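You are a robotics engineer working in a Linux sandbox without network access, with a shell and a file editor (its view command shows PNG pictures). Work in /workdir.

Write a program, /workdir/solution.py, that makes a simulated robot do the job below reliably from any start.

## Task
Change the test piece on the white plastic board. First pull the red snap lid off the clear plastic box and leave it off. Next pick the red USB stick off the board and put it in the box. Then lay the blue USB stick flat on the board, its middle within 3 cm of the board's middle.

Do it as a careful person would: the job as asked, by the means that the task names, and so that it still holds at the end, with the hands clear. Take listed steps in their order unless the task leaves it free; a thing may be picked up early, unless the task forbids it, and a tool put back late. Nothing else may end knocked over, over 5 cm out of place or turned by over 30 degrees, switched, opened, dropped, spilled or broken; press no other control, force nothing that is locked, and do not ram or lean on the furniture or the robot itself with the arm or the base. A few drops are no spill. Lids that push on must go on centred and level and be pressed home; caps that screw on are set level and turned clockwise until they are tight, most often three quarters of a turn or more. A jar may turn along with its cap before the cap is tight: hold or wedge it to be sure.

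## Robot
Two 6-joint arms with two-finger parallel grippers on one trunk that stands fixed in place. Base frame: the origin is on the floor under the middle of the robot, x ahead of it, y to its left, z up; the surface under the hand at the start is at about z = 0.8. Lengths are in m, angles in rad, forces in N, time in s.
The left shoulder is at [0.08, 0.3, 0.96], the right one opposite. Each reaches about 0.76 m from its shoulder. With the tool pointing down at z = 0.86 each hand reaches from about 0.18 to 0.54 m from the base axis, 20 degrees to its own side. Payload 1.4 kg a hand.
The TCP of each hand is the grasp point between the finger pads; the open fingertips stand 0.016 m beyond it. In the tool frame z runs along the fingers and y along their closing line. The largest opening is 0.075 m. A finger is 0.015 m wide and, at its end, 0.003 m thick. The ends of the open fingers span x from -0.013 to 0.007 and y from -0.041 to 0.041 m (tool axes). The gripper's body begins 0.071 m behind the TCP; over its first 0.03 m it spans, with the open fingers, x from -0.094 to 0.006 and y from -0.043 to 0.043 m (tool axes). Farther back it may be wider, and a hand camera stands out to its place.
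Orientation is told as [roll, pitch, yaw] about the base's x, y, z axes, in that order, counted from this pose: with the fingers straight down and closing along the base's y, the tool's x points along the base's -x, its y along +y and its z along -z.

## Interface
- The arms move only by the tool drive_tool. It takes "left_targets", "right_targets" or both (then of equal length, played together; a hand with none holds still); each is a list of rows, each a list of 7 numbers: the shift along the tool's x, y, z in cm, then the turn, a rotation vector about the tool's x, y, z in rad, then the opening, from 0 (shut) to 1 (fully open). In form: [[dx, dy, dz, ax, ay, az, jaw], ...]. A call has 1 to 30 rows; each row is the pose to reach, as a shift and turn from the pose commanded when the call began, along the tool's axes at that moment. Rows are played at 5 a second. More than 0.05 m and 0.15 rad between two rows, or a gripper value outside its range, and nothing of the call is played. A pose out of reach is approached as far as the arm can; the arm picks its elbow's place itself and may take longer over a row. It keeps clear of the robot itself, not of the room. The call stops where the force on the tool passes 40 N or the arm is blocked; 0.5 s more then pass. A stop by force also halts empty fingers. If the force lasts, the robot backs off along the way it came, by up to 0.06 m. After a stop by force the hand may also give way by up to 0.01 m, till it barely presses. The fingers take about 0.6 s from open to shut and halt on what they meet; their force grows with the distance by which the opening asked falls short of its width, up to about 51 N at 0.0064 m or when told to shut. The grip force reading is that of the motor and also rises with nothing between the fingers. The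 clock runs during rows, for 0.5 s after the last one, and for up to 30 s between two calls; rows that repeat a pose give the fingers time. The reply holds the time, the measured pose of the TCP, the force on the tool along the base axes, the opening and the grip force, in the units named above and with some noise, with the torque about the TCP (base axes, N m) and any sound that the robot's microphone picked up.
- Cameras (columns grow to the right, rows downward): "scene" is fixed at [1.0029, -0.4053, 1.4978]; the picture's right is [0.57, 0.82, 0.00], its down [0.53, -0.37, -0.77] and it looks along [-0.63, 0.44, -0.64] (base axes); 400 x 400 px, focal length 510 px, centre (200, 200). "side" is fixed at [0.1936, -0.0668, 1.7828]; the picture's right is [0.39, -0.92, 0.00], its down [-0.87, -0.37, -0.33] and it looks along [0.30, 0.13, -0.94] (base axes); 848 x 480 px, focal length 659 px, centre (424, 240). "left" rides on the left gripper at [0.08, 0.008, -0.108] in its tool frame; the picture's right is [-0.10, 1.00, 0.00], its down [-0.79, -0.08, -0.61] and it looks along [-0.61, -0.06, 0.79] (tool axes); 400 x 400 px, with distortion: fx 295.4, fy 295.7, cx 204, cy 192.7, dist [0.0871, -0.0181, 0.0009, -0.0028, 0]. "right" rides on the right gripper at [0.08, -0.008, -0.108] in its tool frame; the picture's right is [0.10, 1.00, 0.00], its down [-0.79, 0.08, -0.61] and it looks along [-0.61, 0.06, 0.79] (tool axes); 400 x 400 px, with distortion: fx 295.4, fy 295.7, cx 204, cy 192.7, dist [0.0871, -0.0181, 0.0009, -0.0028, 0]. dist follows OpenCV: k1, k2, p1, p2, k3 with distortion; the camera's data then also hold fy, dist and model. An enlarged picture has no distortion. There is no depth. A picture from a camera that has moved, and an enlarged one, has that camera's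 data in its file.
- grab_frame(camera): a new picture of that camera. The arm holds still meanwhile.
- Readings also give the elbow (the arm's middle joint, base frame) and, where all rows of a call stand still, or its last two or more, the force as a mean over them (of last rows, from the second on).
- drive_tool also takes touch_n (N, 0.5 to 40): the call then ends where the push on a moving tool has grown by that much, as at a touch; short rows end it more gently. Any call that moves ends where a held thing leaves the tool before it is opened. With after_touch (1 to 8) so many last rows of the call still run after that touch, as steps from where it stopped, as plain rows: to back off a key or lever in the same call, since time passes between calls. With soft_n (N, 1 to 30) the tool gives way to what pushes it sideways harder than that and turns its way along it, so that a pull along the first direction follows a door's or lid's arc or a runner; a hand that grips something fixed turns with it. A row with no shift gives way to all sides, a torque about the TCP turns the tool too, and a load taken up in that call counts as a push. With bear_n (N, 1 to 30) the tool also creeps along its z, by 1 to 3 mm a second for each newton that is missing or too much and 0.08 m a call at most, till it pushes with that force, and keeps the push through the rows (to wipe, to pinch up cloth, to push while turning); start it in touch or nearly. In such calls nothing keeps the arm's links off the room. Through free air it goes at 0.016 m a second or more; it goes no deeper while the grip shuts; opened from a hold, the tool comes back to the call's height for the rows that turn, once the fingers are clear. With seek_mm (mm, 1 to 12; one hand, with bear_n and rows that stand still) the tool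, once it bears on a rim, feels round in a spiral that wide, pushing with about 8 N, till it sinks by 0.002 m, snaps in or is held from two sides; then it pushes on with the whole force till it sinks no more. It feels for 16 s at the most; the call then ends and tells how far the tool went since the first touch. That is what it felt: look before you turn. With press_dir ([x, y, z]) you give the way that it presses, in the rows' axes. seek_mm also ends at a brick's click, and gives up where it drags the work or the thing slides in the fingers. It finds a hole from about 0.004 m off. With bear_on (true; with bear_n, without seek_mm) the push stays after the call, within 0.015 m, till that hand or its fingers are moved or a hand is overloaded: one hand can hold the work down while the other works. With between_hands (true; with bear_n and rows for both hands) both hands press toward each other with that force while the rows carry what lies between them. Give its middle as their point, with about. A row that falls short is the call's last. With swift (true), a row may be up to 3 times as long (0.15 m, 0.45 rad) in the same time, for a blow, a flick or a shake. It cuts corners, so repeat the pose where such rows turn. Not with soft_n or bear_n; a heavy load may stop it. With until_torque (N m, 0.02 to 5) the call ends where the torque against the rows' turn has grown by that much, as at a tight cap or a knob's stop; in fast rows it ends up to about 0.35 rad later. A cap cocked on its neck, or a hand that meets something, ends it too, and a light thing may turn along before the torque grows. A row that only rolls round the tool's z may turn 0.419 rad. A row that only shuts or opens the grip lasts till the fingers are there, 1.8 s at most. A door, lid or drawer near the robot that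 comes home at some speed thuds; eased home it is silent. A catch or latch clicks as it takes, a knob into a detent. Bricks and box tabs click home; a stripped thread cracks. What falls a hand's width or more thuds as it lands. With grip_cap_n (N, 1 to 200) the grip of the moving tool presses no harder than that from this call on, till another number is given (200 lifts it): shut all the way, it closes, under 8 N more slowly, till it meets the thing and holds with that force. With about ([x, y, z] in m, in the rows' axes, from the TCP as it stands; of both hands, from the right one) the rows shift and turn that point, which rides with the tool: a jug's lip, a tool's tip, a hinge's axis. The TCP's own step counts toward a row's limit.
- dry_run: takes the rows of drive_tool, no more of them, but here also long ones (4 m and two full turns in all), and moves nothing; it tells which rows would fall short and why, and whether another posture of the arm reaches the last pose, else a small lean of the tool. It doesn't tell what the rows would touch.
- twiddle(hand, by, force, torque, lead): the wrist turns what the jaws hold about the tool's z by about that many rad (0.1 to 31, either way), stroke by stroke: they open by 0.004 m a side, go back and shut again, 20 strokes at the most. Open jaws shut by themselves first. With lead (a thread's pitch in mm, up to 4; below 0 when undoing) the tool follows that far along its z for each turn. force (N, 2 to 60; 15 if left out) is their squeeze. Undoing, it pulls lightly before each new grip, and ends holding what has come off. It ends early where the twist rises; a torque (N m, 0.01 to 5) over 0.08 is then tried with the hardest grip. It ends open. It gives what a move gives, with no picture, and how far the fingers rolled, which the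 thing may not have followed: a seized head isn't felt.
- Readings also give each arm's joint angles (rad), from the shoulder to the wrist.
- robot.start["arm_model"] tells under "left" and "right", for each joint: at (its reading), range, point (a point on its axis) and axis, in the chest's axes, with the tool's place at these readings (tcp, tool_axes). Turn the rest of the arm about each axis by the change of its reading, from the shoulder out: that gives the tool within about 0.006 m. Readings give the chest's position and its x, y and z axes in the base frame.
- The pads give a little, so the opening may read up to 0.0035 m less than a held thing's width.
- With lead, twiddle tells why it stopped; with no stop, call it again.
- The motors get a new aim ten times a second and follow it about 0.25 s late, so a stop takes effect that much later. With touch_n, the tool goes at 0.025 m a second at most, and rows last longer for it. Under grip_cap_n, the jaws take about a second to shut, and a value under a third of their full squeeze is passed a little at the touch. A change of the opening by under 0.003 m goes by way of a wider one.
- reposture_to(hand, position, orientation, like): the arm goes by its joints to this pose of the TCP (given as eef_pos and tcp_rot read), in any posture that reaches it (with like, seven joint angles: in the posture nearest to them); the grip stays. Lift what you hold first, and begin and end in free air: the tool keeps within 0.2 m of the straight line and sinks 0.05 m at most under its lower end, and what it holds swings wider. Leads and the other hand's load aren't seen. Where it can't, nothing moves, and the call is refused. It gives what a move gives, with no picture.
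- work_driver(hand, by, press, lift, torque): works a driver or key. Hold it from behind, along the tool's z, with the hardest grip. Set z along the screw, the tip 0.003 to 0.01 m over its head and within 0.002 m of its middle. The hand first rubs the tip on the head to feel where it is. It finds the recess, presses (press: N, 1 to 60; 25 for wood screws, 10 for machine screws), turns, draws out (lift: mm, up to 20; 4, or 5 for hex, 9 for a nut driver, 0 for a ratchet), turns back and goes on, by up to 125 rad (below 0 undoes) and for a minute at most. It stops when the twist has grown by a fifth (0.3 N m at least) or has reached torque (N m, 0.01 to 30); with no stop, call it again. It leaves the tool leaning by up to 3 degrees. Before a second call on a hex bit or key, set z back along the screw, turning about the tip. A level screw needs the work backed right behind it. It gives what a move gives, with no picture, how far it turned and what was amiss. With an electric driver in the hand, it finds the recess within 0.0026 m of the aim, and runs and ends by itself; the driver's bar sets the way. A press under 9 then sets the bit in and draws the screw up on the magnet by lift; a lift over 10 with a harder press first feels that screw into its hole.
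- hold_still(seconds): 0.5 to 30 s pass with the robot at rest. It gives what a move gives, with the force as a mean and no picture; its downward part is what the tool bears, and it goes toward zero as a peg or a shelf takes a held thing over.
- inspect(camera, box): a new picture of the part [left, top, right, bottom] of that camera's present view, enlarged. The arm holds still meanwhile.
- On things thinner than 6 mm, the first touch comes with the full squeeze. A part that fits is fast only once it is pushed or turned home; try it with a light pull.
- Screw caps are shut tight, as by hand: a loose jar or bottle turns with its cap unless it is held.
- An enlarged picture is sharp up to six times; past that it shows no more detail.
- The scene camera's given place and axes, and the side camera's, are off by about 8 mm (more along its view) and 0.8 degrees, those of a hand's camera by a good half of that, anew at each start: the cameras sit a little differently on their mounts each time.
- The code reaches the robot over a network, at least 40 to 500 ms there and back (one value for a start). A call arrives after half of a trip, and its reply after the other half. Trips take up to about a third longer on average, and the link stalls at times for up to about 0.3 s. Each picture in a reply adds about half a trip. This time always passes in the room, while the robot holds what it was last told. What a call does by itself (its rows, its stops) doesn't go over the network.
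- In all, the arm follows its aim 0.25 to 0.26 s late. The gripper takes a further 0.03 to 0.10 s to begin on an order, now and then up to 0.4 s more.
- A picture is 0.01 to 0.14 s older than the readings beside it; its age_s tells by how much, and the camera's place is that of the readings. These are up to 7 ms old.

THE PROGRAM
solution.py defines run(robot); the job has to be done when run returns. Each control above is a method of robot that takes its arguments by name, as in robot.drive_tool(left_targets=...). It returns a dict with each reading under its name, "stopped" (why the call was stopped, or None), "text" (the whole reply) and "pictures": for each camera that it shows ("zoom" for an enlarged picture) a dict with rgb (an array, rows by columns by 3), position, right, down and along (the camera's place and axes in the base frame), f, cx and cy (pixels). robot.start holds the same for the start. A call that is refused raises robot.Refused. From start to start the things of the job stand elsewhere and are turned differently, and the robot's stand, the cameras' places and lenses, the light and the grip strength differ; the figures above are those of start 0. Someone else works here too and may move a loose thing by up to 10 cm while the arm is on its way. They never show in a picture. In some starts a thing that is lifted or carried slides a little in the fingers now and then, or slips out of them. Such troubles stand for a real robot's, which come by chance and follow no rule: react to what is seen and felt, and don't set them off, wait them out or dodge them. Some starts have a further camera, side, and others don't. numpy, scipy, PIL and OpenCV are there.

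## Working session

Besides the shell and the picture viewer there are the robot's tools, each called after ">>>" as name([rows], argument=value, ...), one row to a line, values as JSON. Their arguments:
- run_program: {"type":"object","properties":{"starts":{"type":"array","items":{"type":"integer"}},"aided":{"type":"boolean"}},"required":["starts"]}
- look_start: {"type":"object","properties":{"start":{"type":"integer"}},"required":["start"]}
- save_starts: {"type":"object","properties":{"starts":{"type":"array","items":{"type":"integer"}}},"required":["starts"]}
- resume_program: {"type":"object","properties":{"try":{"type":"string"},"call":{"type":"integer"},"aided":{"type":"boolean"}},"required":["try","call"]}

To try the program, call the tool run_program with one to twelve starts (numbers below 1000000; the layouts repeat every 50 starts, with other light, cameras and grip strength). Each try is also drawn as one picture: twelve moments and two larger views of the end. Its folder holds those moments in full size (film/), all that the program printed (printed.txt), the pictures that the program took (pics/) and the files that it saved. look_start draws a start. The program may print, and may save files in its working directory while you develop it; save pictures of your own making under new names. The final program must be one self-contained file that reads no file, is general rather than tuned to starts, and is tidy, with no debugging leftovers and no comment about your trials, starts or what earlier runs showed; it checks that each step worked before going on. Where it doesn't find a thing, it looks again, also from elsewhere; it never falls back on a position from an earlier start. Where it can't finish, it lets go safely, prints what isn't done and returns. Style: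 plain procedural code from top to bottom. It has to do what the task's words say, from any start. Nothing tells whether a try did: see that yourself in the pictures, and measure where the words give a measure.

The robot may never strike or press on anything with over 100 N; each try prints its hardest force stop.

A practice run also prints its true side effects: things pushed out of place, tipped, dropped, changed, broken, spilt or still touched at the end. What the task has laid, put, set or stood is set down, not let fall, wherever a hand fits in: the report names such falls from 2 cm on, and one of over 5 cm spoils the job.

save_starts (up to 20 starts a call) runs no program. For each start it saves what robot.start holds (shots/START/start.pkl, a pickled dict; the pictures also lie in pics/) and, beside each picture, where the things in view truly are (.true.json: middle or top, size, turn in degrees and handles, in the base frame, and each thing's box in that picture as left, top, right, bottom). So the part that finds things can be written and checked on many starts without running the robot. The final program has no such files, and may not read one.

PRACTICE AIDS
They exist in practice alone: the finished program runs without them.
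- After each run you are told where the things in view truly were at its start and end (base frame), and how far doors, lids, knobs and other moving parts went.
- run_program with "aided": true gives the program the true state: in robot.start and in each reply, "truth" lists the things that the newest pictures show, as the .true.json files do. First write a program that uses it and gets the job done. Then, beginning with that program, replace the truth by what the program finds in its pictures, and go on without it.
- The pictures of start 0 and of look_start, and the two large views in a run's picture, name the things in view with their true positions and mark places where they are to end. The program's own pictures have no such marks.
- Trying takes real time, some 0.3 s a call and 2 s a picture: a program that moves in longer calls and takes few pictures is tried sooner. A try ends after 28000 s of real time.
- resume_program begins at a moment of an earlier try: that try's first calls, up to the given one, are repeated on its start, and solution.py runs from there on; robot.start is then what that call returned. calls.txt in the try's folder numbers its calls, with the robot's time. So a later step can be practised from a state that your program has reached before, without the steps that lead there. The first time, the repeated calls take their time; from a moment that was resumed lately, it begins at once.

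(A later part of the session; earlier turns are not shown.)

>>> run_program(starts=[100,101,102,104,105,107,109,110,111,113,114,115], aided=true)

```text
start 100: the program ran to its end; ended at 402 s after 282 calls; force stops 0; side effects: none; picture: runs/019_start100/film.png
truly, at the start (base frame, m): sample box middle [0.55, -0.152, 0.83], turned -90.0 degrees; usb stick middle [0.494, 0.176, 0.817], turned -175.0 degrees; usb stick middle [0.443, -0.061, 0.804], turned -90.0 degrees; white plastic board middle [0.561, 0.212, 0.806], turned -175.0 degrees; camera target plate middle [0.414, 0.337, 0.813], turned -176.0 degrees; lid middle [0.55, -0.152, 0.859], turned -90.0 degrees; usb stick middle [0.74, -0.332, 0.804], turned -94.0 degrees; dowel pin middle [0.764, -0.261, 0.829], turned -90.0 degrees; usb stick middle [0.745, -0.437, 0.804], turned -87.0 degrees; dowel pin middle [0.764, -0.209, 0.829], turned -90.0 degrees; pin stand middle [0.79, -0.235, 0.809], turned -90.0 degrees; usb stick middle [0.795, -0.337, 0.804], turned -85.0 degrees; red test lead middle [0.795, 0.194, 0.803]; dowel pin middle [0.816, -0.261, 0.829], turned -90.0 degrees; usb stick middle [0.8, -0.432, 0.804], turned -96.0 degrees; dowel pin middle [0.816, -0.209, 0.829], turned -90.0 degrees
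truly, at the end (base frame, m): sample box middle [0.527, -0.152, 0.83], turned -90.0 degrees; usb stick middle [0.526, -0.125, 0.808], turned -91.0 degrees; usb stick middle [0.555, 0.219, 0.817], turned -61.0 degrees; white plastic board middle [0.561, 0.212, 0.806], turned -175.0 degrees; lid middle [0.428, -0.426, 0.813], turned -107.0 degrees; camera target plate middle [0.414, 0.338, 0.813], turned -176.0 degrees
108.0 ['open_box', 'pull_lid'] None heard: pop
Done.
time 401.9 calls 282 pics 48 {'left': array([-1., -5., -0.]), 'right': array([ 3., -1.,  3.])}

start 101: the program ran to its end; ended at 609 s after 336 calls; force stops 0; side effects: none; picture: runs/019_start101/film.png
truly, at the start (base frame, m): sample box middle [0.49, -0.17, 0.83], turned -90.0 degrees; usb stick middle [0.376, 0.198, 0.817], turned 178.0 degrees; usb stick middle [0.283, -0.218, 0.804], turned -90.0 degrees; white plastic board middle [0.447, 0.226, 0.806], turned 178.0 degrees; camera target plate middle [0.316, 0.368, 0.813], turned 177.0 degrees; lid middle [0.49, -0.17, 0.859], turned -90.0 degrees; dowel pin middle [0.664, -0.211, 0.829], turned -90.0 degrees; usb stick middle [0.68, -0.35, 0.804], turned -94.0 degrees; dowel pin middle [0.664, -0.159, 0.829], turned -90.0 degrees; red test lead middle [0.695, 0.244, 0.803]; pin stand middle [0.69, -0.185, 0.809], turned -90.0 degrees; dowel pin middle [0.716, -0.211, 0.829], turned -90.0 degrees; usb stick middle [0.685, -0.455, 0.804], turned -87.0 degrees; dowel pin middle [0.716, -0.159, 0.829], turned -90.0 degrees; usb stick middle [0.735, -0.355, 0.804], turned -85.0 degrees; usb stick middle [0.74, -0.45, 0.804], turned -96.0 degrees
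truly, at the end (base frame, m): sample box middle [0.497, -0.173, 0.83], turned -93.0 degrees; usb stick middle [0.495, -0.168, 0.808], turned -92.0 degrees; usb stick middle [0.444, 0.226, 0.817], turned 88.0 degrees; white plastic board middle [0.447, 0.226, 0.806], turned 178.0 degrees; lid middle [0.402, -0.428, 0.813], turned -113.0 degrees; camera target plate middle [0.316, 0.368, 0.813], turned 177.0 degrees
truly, parts that move: bench scale tare button slides from 0 (shut) to 2 (open) mm: -0 at the start, -0 to -0 on the way, -0 at the end
84.5 ['open_box', 'pull_lid'] None heard: pop
Done.
time 607.8 calls 336 pics 57 {'left': array([-2.,  4., -2.]), 'right': array([4., 3., 3.])}

start 102: the program ran to its end; ended at 293 s after 202 calls; force stops 0; side effects: none; picture: runs/019_start102/film.png
truly, at the start (base frame, m): sample box middle [0.406, -0.17, 0.83], turned -90.0 degrees; usb stick middle [0.509, 0.165, 0.817], turned -16.0 degrees; usb stick middle [0.221, -0.205, 0.804], turned -90.0 degrees; white plastic board middle [0.433, 0.156, 0.806], turned -16.0 degrees; lid middle [0.406, -0.17, 0.859], turned -90.0 degrees; usb stick middle [0.596, -0.35, 0.804], turned -94.0 degrees; usb stick middle [0.601, -0.455, 0.804], turned -87.0 degrees; usb stick middle [0.651, -0.355, 0.804], turned -85.0 degrees; dowel pin middle [0.664, -0.211, 0.829], turned -90.0 degrees; dowel pin middle [0.664, -0.159, 0.829], turned -90.0 degrees; usb stick middle [0.656, -0.45, 0.804], turned -96.0 degrees; red test lead middle [0.695, 0.244, 0.803]; camera target plate middle [0.525, -0.014, 0.813], turned -17.0 degrees; usb stick middle [0.706, -0.35, 0.804], turned -102.0 degrees; pin stand middle [0.69, -0.185, 0.809], turned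 -90.0 degrees; dowel pin middle [0.716, -0.211, 0.829], turned -90.0 degrees
truly, at the end (base frame, m): sample box middle [0.408, -0.167, 0.83], turned -88.0 degrees; usb stick middle [0.402, -0.162, 0.808], turned -86.0 degrees; usb stick middle [0.431, 0.162, 0.817], turned -93.0 degrees; white plastic board middle [0.433, 0.156, 0.806], turned -16.0 degrees; lid middle [0.403, -0.427, 0.813], turned -107.0 degrees; usb stick middle [0.601, -0.455, 0.804], turned -87.0 degrees; usb stick middle [0.596, -0.35, 0.804], turned -94.0 degrees; bench scale tare button middle [0.639, -0.705, 0.819], slid to -0.0 (shut 0.0, open 0.002); usb stick middle [0.656, -0.45, 0.804], turned -96.0 degrees
truly, parts that move: bench scale tare button slides from 0 (shut) to 2 (open) mm: -0 at the start, -0 to -0 on the way, -0 at the end
68.7 ['open_box', 'pull_lid'] None heard: pop
Done.
time 292.4 calls 202 pics 36 {'left': array([-5.,  1.,  2.]), 'right': array([ 4.,  1., -2.])}

start 104: the program ran to its end; ended at 357 s after 240 calls; force stops 0; side effects: none; picture: runs/019_start104/film.png
truly, at the start (base frame, m): sample box middle [0.45, -0.23, 0.83], turned -90.0 degrees; usb stick middle [0.42, 0.115, 0.817], turned 3.0 degrees; usb stick middle [0.327, -0.177, 0.804], turned -90.0 degrees; white plastic board middle [0.352, 0.081, 0.806], turned 3.0 degrees; lid middle [0.45, -0.23, 0.859], turned -90.0 degrees; red test lead middle [0.695, 0.244, 0.803]; camera target plate middle [0.495, -0.049, 0.813], turned 2.0 degrees; usb stick middle [0.64, -0.41, 0.804], turned -94.0 degrees; dowel pin middle [0.664, -0.211, 0.829], turned -90.0 degrees; dowel pin middle [0.664, -0.159, 0.829], turned -90.0 degrees; crimp pin middle [0.704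, 0.044, 0.803], turned -59.0 degrees; pin stand middle [0.69, -0.185, 0.809], turned -90.0 degrees; usb stick middle [0.645, -0.515, 0.804], turned -87.0 degrees; usb stick middle [0.695, -0.415, 0.804], turned -85.0 degrees; dowel pin middle [0.716, -0.211, 0.829], turned -90.0 degrees; dowel pin middle [0.716, -0.159, 0.829], turned -90.0 degrees
truly, at the end (base frame, m): sample box middle [0.443, -0.231, 0.83], turned -92.0 degrees; usb stick middle [0.444, -0.24, 0.808], turned 87.0 degrees; usb stick middle [0.355, 0.093, 0.817], turned -91.0 degrees; white plastic board middle [0.352, 0.081, 0.806], turned 3.0 degrees; lid middle [0.404, -0.507, 0.813], turned -107.0 degrees; usb stick middle [0.645, -0.515, 0.804], turned -87.0 degrees; bench scale tare button middle [0.639, -0.705, 0.819], slid to -0.0 (shut 0.0, open 0.002); usb stick middle [0.64, -0.41, 0.804], turned -94.0 degrees
truly, parts that move: bench scale tare button slides from 0 (shut) to 2 (open) mm: -0 at the start, -0 to -0 on the way, -0 at the end
72.2 ['open_box', 'pull_lid'] None heard: pop
279.2 ['move', 'follow'] stopped in row 9 (left hand): 
279.2 LOST left 0.0182 ['rise', 'move', 'follow'] <0.327 -0.187 0.876 h-92 t36>
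Done.
time 356.4 calls 240 pics 43 {'left': array([-0., -4., -1.]), 'right': array([-1.,  2.,  2.])}

start 105: the program ran to its end; ended at 143 s after 90 calls; force stops 0; side effects: none; picture: runs/019_start105/film.png
truly, at the start (base frame, m): sample box middle [0.5, -0.105, 0.83], turned -90.0 degrees; usb stick middle [0.339, 0.202, 0.817], turned 178.0 degrees; usb stick middle [0.384, -0.138, 0.804], turned -90.0 degrees; white plastic board middle [0.41, 0.23, 0.806], turned 178.0 degrees; camera target plate middle [0.278, 0.372, 0.813], turned 177.0 degrees; lid middle [0.5, -0.105, 0.859], turned -90.0 degrees; usb stick middle [0.69, -0.285, 0.804], turned -94.0 degrees; usb stick middle [0.695, -0.39, 0.804], turned -87.0 degrees; dowel pin middle [0.714, -0.211, 0.829], turned -90.0 degrees; dowel pin middle [0.714, -0.159, 0.829], turned -90.0 degrees; usb stick middle [0.745, -0.29, 0.804], turned -85.0 degrees; red test lead middle [0.745, 0.244, 0.803]; pin stand middle [0.74, -0.185, 0.809], turned -90.0 degrees; usb stick middle [0.75, -0.385, 0.804], turned -96.0 degrees; dowel pin middle [0.766, -0.211, 0.829], turned -90.0 degrees; dowel pin middle [0.766, -0.159, 0.829], turned -90.0 degrees
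truly, at the end (base frame, m): sample box middle [0.506, -0.106, 0.83], turned -92.0 degrees; usb stick middle [0.339, 0.202, 0.817], turned 178.0 degrees; usb stick middle [0.384, -0.138, 0.804], turned -90.0 degrees; white plastic board middle [0.41, 0.23, 0.806], turned 178.0 degrees; lid middle [0.506, -0.106, 0.859], turned -92.0 degrees; dowel pin middle [0.714, -0.211, 0.829], turned -90.0 degrees; dowel pin middle [0.714, -0.159, 0.829], turned -90.0 degrees; usb stick middle [0.69, -0.285, 0.804], turned -94.0 degrees; camera target plate middle [0.278, 0.372, 0.813], turned 177.0 degrees; pin stand middle [0.74, -0.185, 0.809], turned -90.0 degrees; dowel pin middle [0.766, -0.211, 0.829], turned -90.0 degrees; dowel pin middle [0.766, -0.159, 0.829], turned -90.0 degrees; usb stick middle [0.745, -0.29, 0.804], turned -85.0 degrees; usb stick middle [0.695, -0.39, 0.804], turned -87.0 degrees; usb stick middle [0.8, -0.285, 0.804], turned -102.0 degrees; usb stick middle [0.75, -0.385, 0.804], turned -96.0 degrees
Not done: take the lid off the box; put the red stick in the box; lay the blue stick on the board
time 143.3 calls 90 pics 14 {'left': array([11.,  8.,  1.]), 'right': array([ 5., -1., -6.])}

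start 107: the program ran to its end; ended at 584 s after 256 calls; force stops 0; side effects: none; picture: runs/019_start107/film.png
truly, at the start (base frame, m): sample box middle [0.489, -0.17, 0.83], turned -90.0 degrees; usb stick middle [0.418, 0.203, 0.817], turned 88.0 degrees; usb stick middle [0.35, -0.116, 0.804], turned -90.0 degrees; white plastic board middle [0.446, 0.132, 0.806], turned 88.0 degrees; lid middle [0.489, -0.17, 0.859], turned -90.0 degrees; camera target plate middle [0.587, 0.264, 0.813], turned 88.0 degrees; dowel pin middle [0.764, -0.211, 0.829], turned -90.0 degrees; dowel pin middle [0.764, -0.159, 0.829], turned -90.0 degrees; pin stand middle [0.79, -0.185, 0.809], turned -90.0 degrees; red test lead middle [0.795, 0.244, 0.803]; dowel pin middle [0.816, -0.211, 0.829], turned -90.0 degrees; dowel pin middle [0.816, -0.159, 0.829], turned -90.0 degrees
truly, at the end (base frame, m): sample box middle [0.5, -0.167, 0.83], turned -90.0 degrees; usb stick middle [0.418, 0.203, 0.817], turned 88.0 degrees; usb stick middle [0.35, -0.116, 0.804], turned -90.0 degrees; white plastic board middle [0.446, 0.132, 0.806], turned 88.0 degrees; lid middle [0.434, -0.357, 0.813], turned -112.0 degrees
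67.7 ['open_box', 'pull_lid'] None heard: pop
73.6 ['travel', 'follow'] stopped in row 21 (right hand)
73.6 LOST right 0.0109 ['lay_lid_aside', 'travel', 'follow'] <0.378 -0.388 0.934 h4 t4>
Not done: put the red stick in the box; lay the blue stick on the board
time 584.1 calls 256 pics 80 {'left': array([-1.,  1., -0.]), 'right': array([-3.,  3.,  0.])}

start 109: the program ran to its end; ended at 430 s after 285 calls; force stops 0; side effects: none; picture: runs/019_start109/film.png
truly, at the start (base frame, m): sample box middle [0.459, -0.22, 0.83], turned -90.0 degrees; usb stick middle [0.554, 0.145, 0.817], turned 10.0 degrees; usb stick middle [0.37, -0.271, 0.804], turned -90.0 degrees; white plastic board middle [0.491, 0.103, 0.806], turned 10.0 degrees; lid middle [0.459, -0.22, 0.859], turned -90.0 degrees; usb stick middle [0.649, -0.4, 0.804], turned -94.0 degrees; dowel pin middle [0.714, -0.261, 0.829], turned -90.0 degrees; dowel pin middle [0.714, -0.209, 0.829], turned -90.0 degrees; usb stick middle [0.704, -0.405, 0.804], turned -85.0 degrees; usb stick middle [0.654, -0.505, 0.804], turned -87.0 degrees; pin stand middle [0.74, -0.235, 0.809], turned -90.0 degrees; red test lead middle [0.745, 0.194, 0.803]; dowel pin middle [0.766, -0.261, 0.829], turned -90.0 degrees; usb stick middle [0.709, -0.5, 0.804], turned -96.0 degrees; dowel pin middle [0.766, -0.209, 0.829], turned -90.0 degrees; usb stick middle [0.759, -0.4, 0.804], turned -102.0 degrees
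truly, at the end (base frame, m): sample box middle [0.474, -0.226, 0.83], turned -94.0 degrees; usb stick middle [0.472, -0.226, 0.808], turned 85.0 degrees; usb stick middle [0.487, 0.101, 0.817], turned 90.0 degrees; white plastic board middle [0.491, 0.103, 0.806], turned 10.0 degrees; lid middle [0.403, -0.492, 0.813], turned -110.0 degrees; usb stick middle [0.654, -0.505, 0.804], turned -87.0 degrees
77.2 ['open_box', 'pull_lid'] None heard: pop
Done.
time 429.2 calls 285 pics 46 {'left': array([-0., -3., -3.]), 'right': array([-2., -2.,  6.])}

start 110: the program ran to its end; ended at 292 s after 187 calls; force stops 0; side effects: none; picture: runs/019_start110/film.png
truly, at the start (base frame, m): sample box middle [0.416, -0.22, 0.83], turned -90.0 degrees; usb stick middle [0.455, 0.094, 0.817], turned -85.0 degrees; usb stick middle [0.326, -0.256, 0.804], turned -90.0 degrees; white plastic board middle [0.418, 0.161, 0.806], turned -85.0 degrees; lid middle [0.416, -0.22, 0.859], turned -90.0 degrees; usb stick middle [0.606, -0.4, 0.804], turned -94.0 degrees; usb stick middle [0.661, -0.405, 0.804], turned -85.0 degrees; camera target plate middle [0.294, 0.013, 0.813], turned -85.0 degrees; dowel pin middle [0.714, -0.261, 0.829], turned -90.0 degrees; dowel pin middle [0.714, -0.209, 0.829], turned -90.0 degrees; pin stand middle [0.74, -0.235, 0.809], turned -90.0 degrees; red test lead middle [0.745, 0.194, 0.803]; dowel pin middle [0.766, -0.261, 0.829], turned -90.0 degrees; dowel pin middle [0.766, -0.209, 0.829], turned -90.0 degrees; crimp pin middle [0.815, 0.396, 0.803], turned 68.0 degrees
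truly, at the end (base frame, m): sample box middle [0.431, -0.225, 0.83], turned -87.0 degrees; usb stick middle [0.421, -0.222, 0.808], turned -80.0 degrees; usb stick middle [0.419, 0.166, 0.817], turned -155.0 degrees; white plastic board middle [0.418, 0.161, 0.806], turned -85.0 degrees; lid middle [0.355, -0.485, 0.813], turned -116.0 degrees; usb stick middle [0.611, -0.505, 0.804], turned -87.0 degrees; usb stick middle [0.606, -0.4, 0.804], turned -94.0 degrees; usb stick middle [0.666, -0.5, 0.804], turned -96.0 degrees
71.1 ['open_box', 'pull_lid'] None heard: pop
Done.
time 291.5 calls 187 pics 34 {'left': array([5., 1., 0.]), 'right': array([4., 0., 6.])}

start 111: the program ran to its end; ended at 448 s after 281 calls; force stops 0; side effects: none; picture: runs/019_start111/film.png
truly, at the start (base frame, m): sample box middle [0.5, -0.114, 0.83], turned -90.0 degrees; usb stick middle [0.568, 0.259, 0.817], turned -20.0 degrees; usb stick middle [0.402, -0.095, 0.804], turned -90.0 degrees; white plastic board middle [0.492, 0.254, 0.806], turned -20.0 degrees; lid middle [0.5, -0.114, 0.859], turned -90.0 degrees; camera target plate middle [0.574, 0.079, 0.813], turned -20.0 degrees; usb stick middle [0.69, -0.294, 0.804], turned -94.0 degrees; usb stick middle [0.695, -0.399, 0.804], turned -87.0 degrees; dowel pin middle [0.714, -0.211, 0.829], turned -90.0 degrees; dowel pin middle [0.714, -0.159, 0.829], turned -90.0 degrees; usb stick middle [0.745, -0.299, 0.804], turned -85.0 degrees; red test lead middle [0.745, 0.244, 0.803]; pin stand middle [0.74, -0.185, 0.809], turned -90.0 degrees; usb stick middle [0.75, -0.394, 0.804], turned -96.0 degrees; dowel pin middle [0.766, -0.211, 0.829], turned -90.0 degrees; dowel pin middle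 [0.766, -0.159, 0.829], turned -90.0 degrees
truly, at the end (base frame, m): sample box middle [0.503, -0.118, 0.83], turned -91.0 degrees; usb stick middle [0.503, -0.118, 0.808], turned 90.0 degrees; usb stick middle [0.492, 0.248, 0.817], turned 90.0 degrees; white plastic board middle [0.492, 0.254, 0.806], turned -20.0 degrees; lid middle [0.401, -0.368, 0.813], turned -110.0 degrees
87.8 ['open_box', 'pull_lid'] None heard: pop
Done.
time 447.3 calls 281 pics 46 {'left': array([-8.,  2., 12.]), 'right': array([ 4., -1., -3.])}

start 113: the program ran to its end; ended at 902 s after 418 calls; force stops 0; side effects: none; picture: runs/019_start113/film.png
truly, at the start (base frame, m): sample box middle [0.392, -0.17, 0.83], turned -90.0 degrees; usb stick middle [0.491, 0.151, 0.817], turned -15.0 degrees; usb stick middle [0.285, -0.253, 0.804], turned -90.0 degrees; white plastic board middle [0.416, 0.14, 0.806], turned -15.0 degrees; lid middle [0.392, -0.17, 0.859], turned -90.0 degrees; usb stick middle [0.582, -0.35, 0.804], turned -94.0 degrees; usb stick middle [0.637, -0.355, 0.804], turned -85.0 degrees; usb stick middle [0.587, -0.455, 0.804], turned -87.0 degrees; dowel pin middle [0.664, -0.211, 0.829], turned -90.0 degrees; usb stick middle [0.642, -0.45, 0.804], turned -96.0 degrees; camera target plate middle [0.511, -0.028, 0.813], turned -16.0 degrees; dowel pin middle [0.664, -0.159, 0.829], turned -90.0 degrees; usb stick middle [0.692, -0.35, 0.804], turned -102.0 degrees; red test lead middle [0.695, 0.244, 0.803]; pin stand middle [0.69, -0.185, 0.809], turned -90.0 degrees; dowel pin middle [0.716, -0.211, 0.829], turned -90.0 degrees
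truly, at the end (base frame, m): sample box middle [0.396, -0.171, 0.83], turned -91.0 degrees; usb stick middle [0.392, -0.164, 0.808], turned -94.0 degrees; usb stick middle [0.285, -0.253, 0.804], turned -90.0 degrees; white plastic board middle [0.416, 0.14, 0.806], turned -15.0 degrees; lid middle [0.405, -0.447, 0.813], turned -109.0 degrees; usb stick middle [0.587, -0.455, 0.804], turned -87.0 degrees; usb stick middle [0.582, -0.35, 0.804], turned -94.0 degrees; usb stick middle [0.642, -0.45, 0.804], turned -96.0 degrees; bench scale tare button middle [0.639, -0.705, 0.819], slid to -0.0 (shut 0.0, open 0.002)
truly, parts that move: bench scale tare button slides from 0 (shut) to 2 (open) mm: -0 at the start, -0 to -0 on the way, -0 at the end
68.7 ['open_box', 'pull_lid'] None heard: pop
Not done: lay the blue stick on the board
time 902.0 calls 418 pics 121 {'left': array([10.,  2., -2.]), 'right': array([ 8., -2., -7.])}

start 114: the program ran to its end; ended at 303 s after 194 calls; force stops 0; side effects: none; picture: runs/019_start114/film.png
truly, at the start (base frame, m): sample box middle [0.55, -0.117, 0.83], turned -90.0 degrees; usb stick middle [0.403, 0.169, 0.817], turned 178.0 degrees; usb stick middle [0.353, -0.119, 0.804], turned -90.0 degrees; white plastic board middle [0.474, 0.197, 0.806], turned 178.0 degrees; camera target plate middle [0.342, 0.339, 0.813], turned 177.0 degrees; lid middle [0.55, -0.117, 0.859], turned -90.0 degrees; usb stick middle [0.74, -0.297, 0.804], turned -94.0 degrees; usb stick middle [0.745, -0.402, 0.804], turned -87.0 degrees; dowel pin middle [0.764, -0.211, 0.829], turned -90.0 degrees; dowel pin middle [0.764, -0.159, 0.829], turned -90.0 degrees; usb stick middle [0.795, -0.302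, 0.804], turned -85.0 degrees; red test lead middle [0.795, 0.244, 0.803]; pin stand middle [0.79, -0.185, 0.809], turned -90.0 degrees; usb stick middle [0.8, -0.397, 0.804], turned -96.0 degrees; dowel pin middle [0.816, -0.211, 0.829], turned -90.0 degrees
truly, at the end (base frame, m): sample box middle [0.527, -0.121, 0.83], turned -90.0 degrees; usb stick middle [0.525, -0.118, 0.808], turned -90.0 degrees; usb stick middle [0.481, 0.193, 0.817], turned -93.0 degrees; white plastic board middle [0.474, 0.197, 0.806], turned 178.0 degrees; camera target plate middle [0.342, 0.339, 0.813], turned 177.0 degrees; lid middle [0.448, -0.389, 0.813], turned -107.0 degrees
76.5 ['open_box', 'pull_lid'] None heard: pop
Done.
time 302.8 calls 194 pics 34 {'left': array([-13.,  -1.,  -1.]), 'right': array([ 2., -4.,  4.])}

start 115: the program ran to its end; ended at 409 s after 224 calls; force stops 0; side effects: none; picture: runs/019_start115/film.png
truly, at the start (base frame, m): sample box middle [0.5, -0.266, 0.83], turned -90.0 degrees; usb stick middle [0.52, 0.03, 0.817], turned -84.0 degrees; usb stick middle [0.356, -0.357, 0.804], turned -90.0 degrees; white plastic board middle [0.482, 0.096, 0.806], turned -84.0 degrees; lid middle [0.5, -0.266, 0.859], turned -90.0 degrees; camera target plate middle [0.36, -0.054, 0.813], turned -84.0 degrees; dowel pin middle [0.714, -0.261, 0.829], turned -90.0 degrees; dowel pin middle [0.714, -0.209, 0.829], turned -90.0 degrees; usb stick middle [0.69, -0.446, 0.804], turned -94.0 degrees; pin stand middle [0.74, -0.235, 0.809], turned -90.0 degrees; red test lead middle [0.745, 0.194, 0.803]; dowel pin middle [0.766, -0.261, 0.829], turned -90.0 degrees; dowel pin middle [0.766, -0.209, 0.829], turned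 -90.0 degrees; usb stick middle [0.745, -0.451, 0.804], turned -85.0 degrees; usb stick middle [0.695, -0.551, 0.804], turned -87.0 degrees; usb stick middle [0.8, -0.446, 0.804], turned -102.0 degrees
truly, at the end (base frame, m): sample box middle [0.505, -0.269, 0.83], turned -90.0 degrees; usb stick middle [0.505, -0.243, 0.808], turned -96.0 degrees; usb stick middle [0.48, 0.095, 0.817], turned -1.0 degrees; white plastic board middle [0.482, 0.096, 0.806], turned -83.0 degrees; lid middle [0.423, -0.505, 0.813], turned -110.0 degrees
truly, parts that move: bench scale tare button slides from 0 (shut) to 2 (open) mm: -0 at the start, -0 to -0 on the way, -0 at the end
93.5 ['open_box', 'pull_lid'] None heard: pop
Done.
time 407.2 calls 224 pics 43 {'left': array([-9.,  8.,  7.]), 'right': array([-7.,  2.,  7.])}
```

```bash
cd /workdir; cat > tr.sh <<'E'
#!/bin/bash
# tr.sh rundir from to [grep -v pattern]
awk -v a=${2:-0} -v b=${3:-99999} '$1>=a && $1<=b' runs/$1/trace.txt | grep -v "^ *[0-9.]* *search" | sed 's/  */ /g; s/ sam\[.*//' | grep -vE "${4:-XXXX}" | cut -c1-170
E
chmod +x tr.sh; ./tr.sh 019_start105 45 150 | head -40; echo; ./tr.sh 019_start107 150 200 | head -30; echo;  ./tr.sh 019_start113 235 330 | head -40
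```

```text
 46.0 lower right <0.462 -0.056 0.883 h-26 t5> 0.008 0.025 = 0.001
 47.8 gap right 0.0109 call 32 <0.462 -0.056 0.885 h-29 t6> ['lift_closed_box', 'set_jaw']
 54.4 >grip_underside
 60.9 pic 8 left call 38 <0.421 0.103 1.028 h-90 t74>
 60.9 underside None q=0.38
 60.9 >withdraw_left
 66.8 >grip_underside
 70.0 pic 9 left call 44 <0.426 0.103 1.030 h-91 t76>
 70.0 underside None q=0.25
 70.0 >withdraw_left
 75.9 >grip_underside
 79.2 pic 10 left call 50 <0.427 0.103 1.028 h-91 t76>
 79.2 underside None q=0.25
 79.2 >withdraw_left
 85.0 >grip_underside
 88.3 pic 11 left call 56 <0.427 0.104 1.029 h-91 t76>
 88.3 underside None q=0.26
 88.3 >withdraw_left
 94.1 >grip_underside
 97.4 pic 12 left call 62 <0.428 0.103 1.030 h-91 t76>
 97.4 underside None q=0.27
 97.4 >withdraw_left
 103.2 >grip_underside
 106.4 pic 13 left call 68 <0.428 0.104 1.030 h-91 t76>
 106.4 underside None q=0.24
 106.4 >withdraw_left
 112.2 take_lid_off = False
 112.2 >let_go
 117.3 >stand_box <-0.043 0.030 0.082 h0 t0>
 117.3 sticks pic blue = [[1.000 <0.388 -0.151 0.800 h-0 t0>]]
 117.3 sticks pic blue = [[1.000 <0.379 -0.132 0.800 h2 t0>]]
 117.3 sticks pic blue = []
 123.0 >set_down right <0.469 -0.052 0.882 h-87 t3> 0.030
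 136.0 lower right <0.469 -0.052 0.882 h-87 t3> 0.008 0.030 = 0.005
 137.6 gap right 0.0298 call 86 <0.469 -0.052 0.885 h-118 t2> ['set_down', 'set_jaw']
 140.1 set_down = True

 153.2 >approach right <0.407 0.205 0.813 h178 t0> [0.070 0.025]
 160.6 pic 24 right call 100 <0.403 0.052 0.926 h88 t46>
 160.6 sticks pic red = []
 160.6 carry = False
 169.6 pic 25 side call 104
 169.6 pic 26 scene call 105
 169.6 find_open_box pic <0.487 -0.167 0.800 h2 t0> 0.130 30 = [[0.976 <0.487 -0.166 0.800 h2 t0>]]
 169.6 find_open_box pic <0.487 -0.167 0.800 h2 t0> 0.130 30 = [[0.949 <0.482 -0.147 0.800 h-1 t0>]]
 169.6 sticks pic red = [[1.000 <0.407 0.205 0.813 h178 t0>]]
 169.6 sticks pic red = [[0.870 <0.404 0.233 0.813 h178 t0>]]
 169.6 >carry red <0.407 0.205 0.813 h178 t0> [..] [pic pic]
 169.6 >pick right red <0.407 0.205 0.813 h178 t0>
 174.3 >approach right <0.407 0.205 0.813 h178 t0> [0.070 0.025]
 181.7 pic 27 right call 109 <0.400 0.049 0.924 h89 t46>
 181.7 sticks pic red = []
 181.7 carry = False
 190.3 pic 28 side call 113
 190.3 pic 29 scene call 114
 190.3 find_open_box pic <0.487 -0.166 0.800 h2 t0> 0.130 30 = [[0.992 <0.487 -0.166 0.800 h2 t0>]]
 190.3 find_open_box pic <0.487 -0.166 0.800 h2 t0> 0.130 30 = [[0.962 <0.482 -0.147 0.800 h-1 t0>]]
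 190.3 sticks pic red = [[1.000 <0.407 0.205 0.813 h178 t0>]]
 190.3 sticks pic red = [[0.913 <0.404 0.233 0.813 h178 t0>]]
 197.3 pic 30 left call 116 <0.302 0.181 1.024 h-53 t2>
 197.3 sticks pic red = [[0.957 <0.408 0.213 0.814 h176 t0>]]

 235.7 pic 29 left call 154 <0.286 -0.133 0.946 h-90 t34>
 235.7 sticks pic blue = [[0.891 <0.281 -0.274 0.808 h-2 t0>]]
 241.8 pic 30 left call 158 <0.281 -0.274 0.891 h-93 t46>
 241.8 sticks pic blue = [[0.783 <0.285 -0.274 0.808 h-2 t0>] [0.783 <0.285 -0.274 0.808 h-2 t0>]]
 245.6 pic 31 left call 161 <0.284 -0.273 0.849 h-92 t46>
 245.6 sticks pic blue = []
 253.1 pic 32 left call 165 <0.289 -0.120 0.917 h-93 t45>
 253.1 sticks pic blue = [[0.935 <0.284 -0.281 0.807 h-1 t0>]]
 255.1 pic 33 left call 167 <0.288 -0.125 0.920 h-92 t46>
 255.1 sticks pic blue = [[0.913 <0.281 -0.283 0.807 h-2 t0>]]
 257.2 pic 34 left call 169 <0.285 -0.130 0.923 h-92 t46>
 257.2 sticks pic blue = [[0.913 <0.282 -0.284 0.806 h-1 t0>]]
 257.2 carry = False
 267.2 pic 35 side call 173
 267.2 pic 36 scene call 174
 267.2 find_board pic <0.418 0.138 0.813 h-15 t0> = [[2.137 <0.418 0.138 0.813 h-15 t0>]]
 267.2 find_board pic <0.418 0.138 0.813 h-15 t0> = [[1.626 <0.435 0.131 0.813 h-15 t0>]]
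 267.2 sticks pic blue = [[1.000 <0.287 -0.262 0.800 h0 t0>] [0.370 <0.507 -0.026 0.813 h25 t0>]]
 267.2 sticks pic blue = [[0.848 <0.307 -0.266 0.800 h-3 t0>]]
 267.2 >carry blue <0.287 -0.262 0.800 h0 t0> [..] [pic pic]
 267.2 >pick left blue <0.287 -0.262 0.800 h0 t0>
 274.5 >approach left <0.287 -0.262 0.800 h0 t0> [0.070 0.025]
 282.8 pic 37 left call 178 <0.289 -0.134 0.942 h-89 t34>
 282.8 sticks pic blue = [[0.957 <0.282 -0.277 0.806 h-1 t1>]]
 288.8 pic 38 left call 182 <0.282 -0.278 0.893 h-91 t46>
 288.8 sticks pic blue = [[0.898 <0.285 -0.272 0.808 h-2 t1>]]
 291.5 pic 39 left call 184 <0.284 -0.272 0.849 h-91 t46>
 291.5 sticks pic blue = []
 298.8 pic 40 left call 188 <0.291 -0.118 0.922 h-92 t47>
 298.8 sticks pic blue = [[0.957 <0.285 -0.281 0.807 h-1 t0>]]
 301.3 pic 41 left call 190 <0.287 -0.124 0.925 h-91 t47>
 301.3 sticks pic blue = [[0.935 <0.282 -0.282 0.806 h-1 t0>]]
 301.3 carry = False
 311.3 pic 42 side call 194
 311.3 pic 43 scene call 195
 311.3 find_board pic <0.418 0.138 0.813 h-15 t0> = [[2.139 <0.418 0.138 0.813 h-15 t0>]]
 311.3 find_board pic <0.418 0.138 0.813 h-15 t0> = [[1.636 <0.435 0.131 0.813 h-15 t0>]]
 311.3 sticks pic blue = [[1.000 <0.287 -0.262 0.800 h0 t0>] [0.348 <0.507 -0.024 0.813 h27 t0>]]
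 311.3 sticks pic blue = [[0.848 <0.307 -0.266 0.800 h-4 t0>]]
 311.3 >carry blue <0.287 -0.262 0.800 h0 t0> [..] [pic pic]
```

```bash
cd /workdir && cat mk.sh && wc -l src/*.py && cat src/a_motion.py
```

```text
#!/bin/bash
# mk.sh [final|noside]
cd /workdir/src
cat a_motion.py b_vision.py c_task.py > ../solution.py
[ "$1" != final ] && cat z_dev.py >> ../solution.py
[ "$1" = noside ] && echo "NO_SIDE = True" >> ../solution.py
cd /tmp && python -c "import ast;ast.parse(open('/workdir/solution.py').read())"
  228 src/a_motion.py
  358 src/b_vision.py
  607 src/c_task.py
  202 src/x_aided.py
   70 src/z_dev.py
 1465 total
import cv2
import numpy as np
from scipy.optimize import least_squares
from scipy.spatial.transform import Rotation

TABLE = 0.800
BOARD_TOP = 0.813
OPENING = 0.075
HANDS = ("left", "right")
SIDE = {"left": 1.0, "right": -1.0}

state = {}


# ---------------------------------------------------------------- frames

def frame(position=(0, 0, 0), roll=0.0, pitch=0.0, yaw=0.0):
    """Rigid frame as a 4 x 4 matrix; angles in degrees."""
    T = np.eye(4)
    T[:3, :3] = Rotation.from_euler("xyz", [roll, pitch, yaw], degrees=True).as_matrix()
    T[:3, 3] = position
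    return T


def tool(position, pitch=0.0, yaw=0.0, roll=0.0):
    """Pose of a hand; with no angles the fingers point straight down."""
    return frame(position, roll, pitch, yaw) @ np.diag([-1.0, 1.0, -1.0, 1.0])


def shifted(T, offset):
    return frame(offset) @ T


def raised(T, height):
    return shifted(T, (0, 0, height))


def at_height(T, z):
    return raised(T, z - T[2, 3])


def apply(T, points):
    return np.asarray(points) @ T[:3, :3].T + T[:3, 3]


def inv(T):
    return np.linalg.inv(T)


def turn_matrix(vector):
    return cv2.Rodrigues(np.asarray(vector, float))[0]


def turn_vector(R):
    return Rotation.from_matrix(R).as_rotvec()


def heading(T):
    """Turn of a frame about the vertical, in degrees."""
    return np.degrees(np.arctan2(T[1, 0] - T[0, 1], T[0, 0] + T[1, 1]))


def length(vector):
    return float(np.linalg.norm(vector))


# ---------------------------------------------------------------- the arms

def call(name, **arguments):
    reply = getattr(state["robot"], name)(**arguments)
    state["now"].update({key: value for key, value in reply.items() if key != "pictures"})
    return reply


def pose(hand):
    roll, pitch, yaw = np.degrees(state["now"][hand + "_tcp_rot"])
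    return tool(state["now"][hand + "_eef_pos"], pitch, yaw, roll)


def gap(hand):
    return state["now"][hand + "_finger_gap"]


def joints(hand):
    return np.array(state["now"][hand + "_joint angles"], float)


def forward(hand, angles):
    """Tool pose at these joint angles, and its Jacobian."""
    model = state["robot"].start["arm_model"][hand]
    R = np.array(state["now"]["chest axes"], float).T
    t = np.array(state["now"]["chest position"], float)
    axes, points = [], []
    for axis, point, at, angle in zip(model["axis"], model["point"], model["at"], angles):
        axes.append(R @ axis)
        points.append(R @ point + t)
        R = R @ turn_matrix(np.multiply(axis, angle - at))
        t = points[-1] - R @ point
    T = np.eye(4)
    T[:3, :3] = R @ np.array(model["tool_axes"]).T
    T[:3, 3] = R @ model["tcp"] + t
    return T, np.vstack([np.cross(axes, T[:3, 3] - np.array(points)).T, np.array(axes).T])


def solve(hand, goal):
    """Joint angles for a pose and their least distance from a limit; (None, -1) if out of reach."""
    model = state["robot"].start["arm_model"][hand]
    low, high = np.array(model["range"], float).T
    free = high > low
    towards = goal[:3, 3] - np.array(state["now"]["chest position"]) - model["point"][0]
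    swing = np.arctan2(towards[1], towards[0])
    roll = (swing - np.arctan2(-goal[0, 1], goal[1, 1]) + np.pi) % (2 * np.pi) - np.pi
    angles = np.clip([swing, 0.5, 0.0, 1.5, 0.9, 1.57, roll], low, high)
    weight = np.array([1, 1, 1, 0.2, 0.2, 0.2])
    for _ in range(40):
        T, J = forward(hand, angles)
        miss = weight * np.r_[goal[:3, 3] - T[:3, 3], turn_vector(goal[:3, :3] @ T[:3, :3].T)]
        if length(miss) < 3e-4:
            return angles, float(np.minimum(angles - low, high - angles)[free].min())
        J = J * weight[:, None]
        step = J.T @ np.linalg.solve(J @ J.T + 1e-4 * np.eye(6), miss)
        angles = np.clip(angles + step / max(1.0, np.abs(step).max() / 0.4), low, high)
    return None, -1.0


def slack(hand, poses):
    """How far the joints stay from their limits at all of these poses (rad); below 0 if out of reach."""
    least = np.inf
    for goal in poses:
        least = min(least, solve(hand, goal)[1])
        if least < 0:
            break
    return least


def rows(hand, path):
    here = inv(pose(hand))
    steps = [here @ goal for goal in path]
    return [[*map(float, 100 * s[:3, 3]), *map(float, turn_vector(s[:3, :3])), state["jaw"][hand]] for s in steps]


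def straight(start, goal, step):
    """Poses along a straight line, easing in and out."""
    turn = turn_vector(start[:3, :3].T @ goal[:3, :3])
    shift = goal[:3, 3] - start[:3, 3]
    path = []
    for share in eased(max(length(shift) / step, length(turn) / min(0.11, 5 * step))):
        T = shifted(start, share * shift)
        T[:3, :3] = start[:3, :3] @ turn_matrix(share * turn)
        path.append(T)
    return path


def eased(count):
    """Shares of a way, in steps of at most 1 / count, the first and last ones shorter."""
    steps = np.ones(max(1, int(np.ceil(count))))
    if len(steps) > 2:
        steps = np.r_[0.4, steps, 0.6, 0.25]
    return np.cumsum(steps) / steps.sum()


def follow(hand, path, **options):
    """Play a path; returns why it was stopped, or None."""
    while path:
        part, path = path[:28], path[28:]
        stopped = call("drive_tool", **{hand + "_targets": rows(hand, part)}, **options)["stopped"]
        if stopped:
            return stopped
        if path:
            path = straight(pose(hand), path[0], 0.03) + path[1:]
    return None


def move(hand, goal, step=0.02, **options):
    return follow(hand, straight(pose(hand), goal, step), **options)


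def settle(hand, goal, within=0.002, step=0.015):
    """Go straight to a pose and correct what the soft joints leave over."""
    for _ in range(3):
        error = inv(pose(hand)) @ goal
        if length(error[:3, 3]) < within and length(turn_vector(error[:3, :3])) < 0.03:
            break
        move(hand, goal, step)


def travel(hand, goal, step=0.03):
    """Go through free air joint by joint, so that the wrist turns the way it can."""
    end = solve(hand, goal)[0]
    if end is None:
        return move(hand, goal, step)
    begin = joints(hand)
    way = [forward(hand, begin + share * (end - begin))[0] for share in np.linspace(0, 1, 9)]
    longest = max(max(length(b[:3, 3] - a[:3, 3]) / step,
                      length(turn_vector(a[:3, :3].T @ b[:3, :3])) / min(0.11, 5 * step))
                  for a, b in zip(way, way[1:]))
    here = pose(hand)
    path = []
    for share in eased(8 * longest):
        T = forward(hand, begin + share * (end - begin))[0]
        T = shifted(T, (1 - share) * (here[:3, 3] - way[0][:3, 3]))
        path.append(at_height(T, max(T[2, 3], min(here[2, 3], goal[2, 3]))))
    return follow(hand, path)


def set_jaw(hand, opening, **options):
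    state["jaw"][hand] = float(min(1.0, opening / OPENING))
    return call("drive_tool", **{hand + "_targets": [[0, 0, 0, 0, 0, 0, state["jaw"][hand]]] * 3}, **options)


def lower(hand, goal, early, late):
    """Sink in small steps till the hand stops following; returns its height over the goal.

    The joints' friction hides a light touch in the force reading, so the touch is told
    from the motion. It is expected from `early` over the goal to `late` under it.
    """
    if pose(hand)[2, 3] > goal[2, 3] + early + 0.008:
        move(hand, raised(goal, early + 0.006), 0.006)
    heights = [pose(hand)[2, 3] - goal[2, 3]]
    while heights[-1] > -late and len(heights) < 25:
        drift = 0.4 * (goal[:2, 3] - pose(hand)[:2, 3])
        stopped = follow(hand, [shifted(pose(hand), (*drift, -0.004))])
        heights.append(pose(hand)[2, 3] - goal[2, 3])
        steps = 2 if heights[-1] < early else 4
        if stopped or len(heights) > steps and heights[-1 - steps] - heights[-1] < 0.0025:
            follow(hand, [raised(pose(hand), 0.002 * steps)])
            break
    return heights[-1]
```

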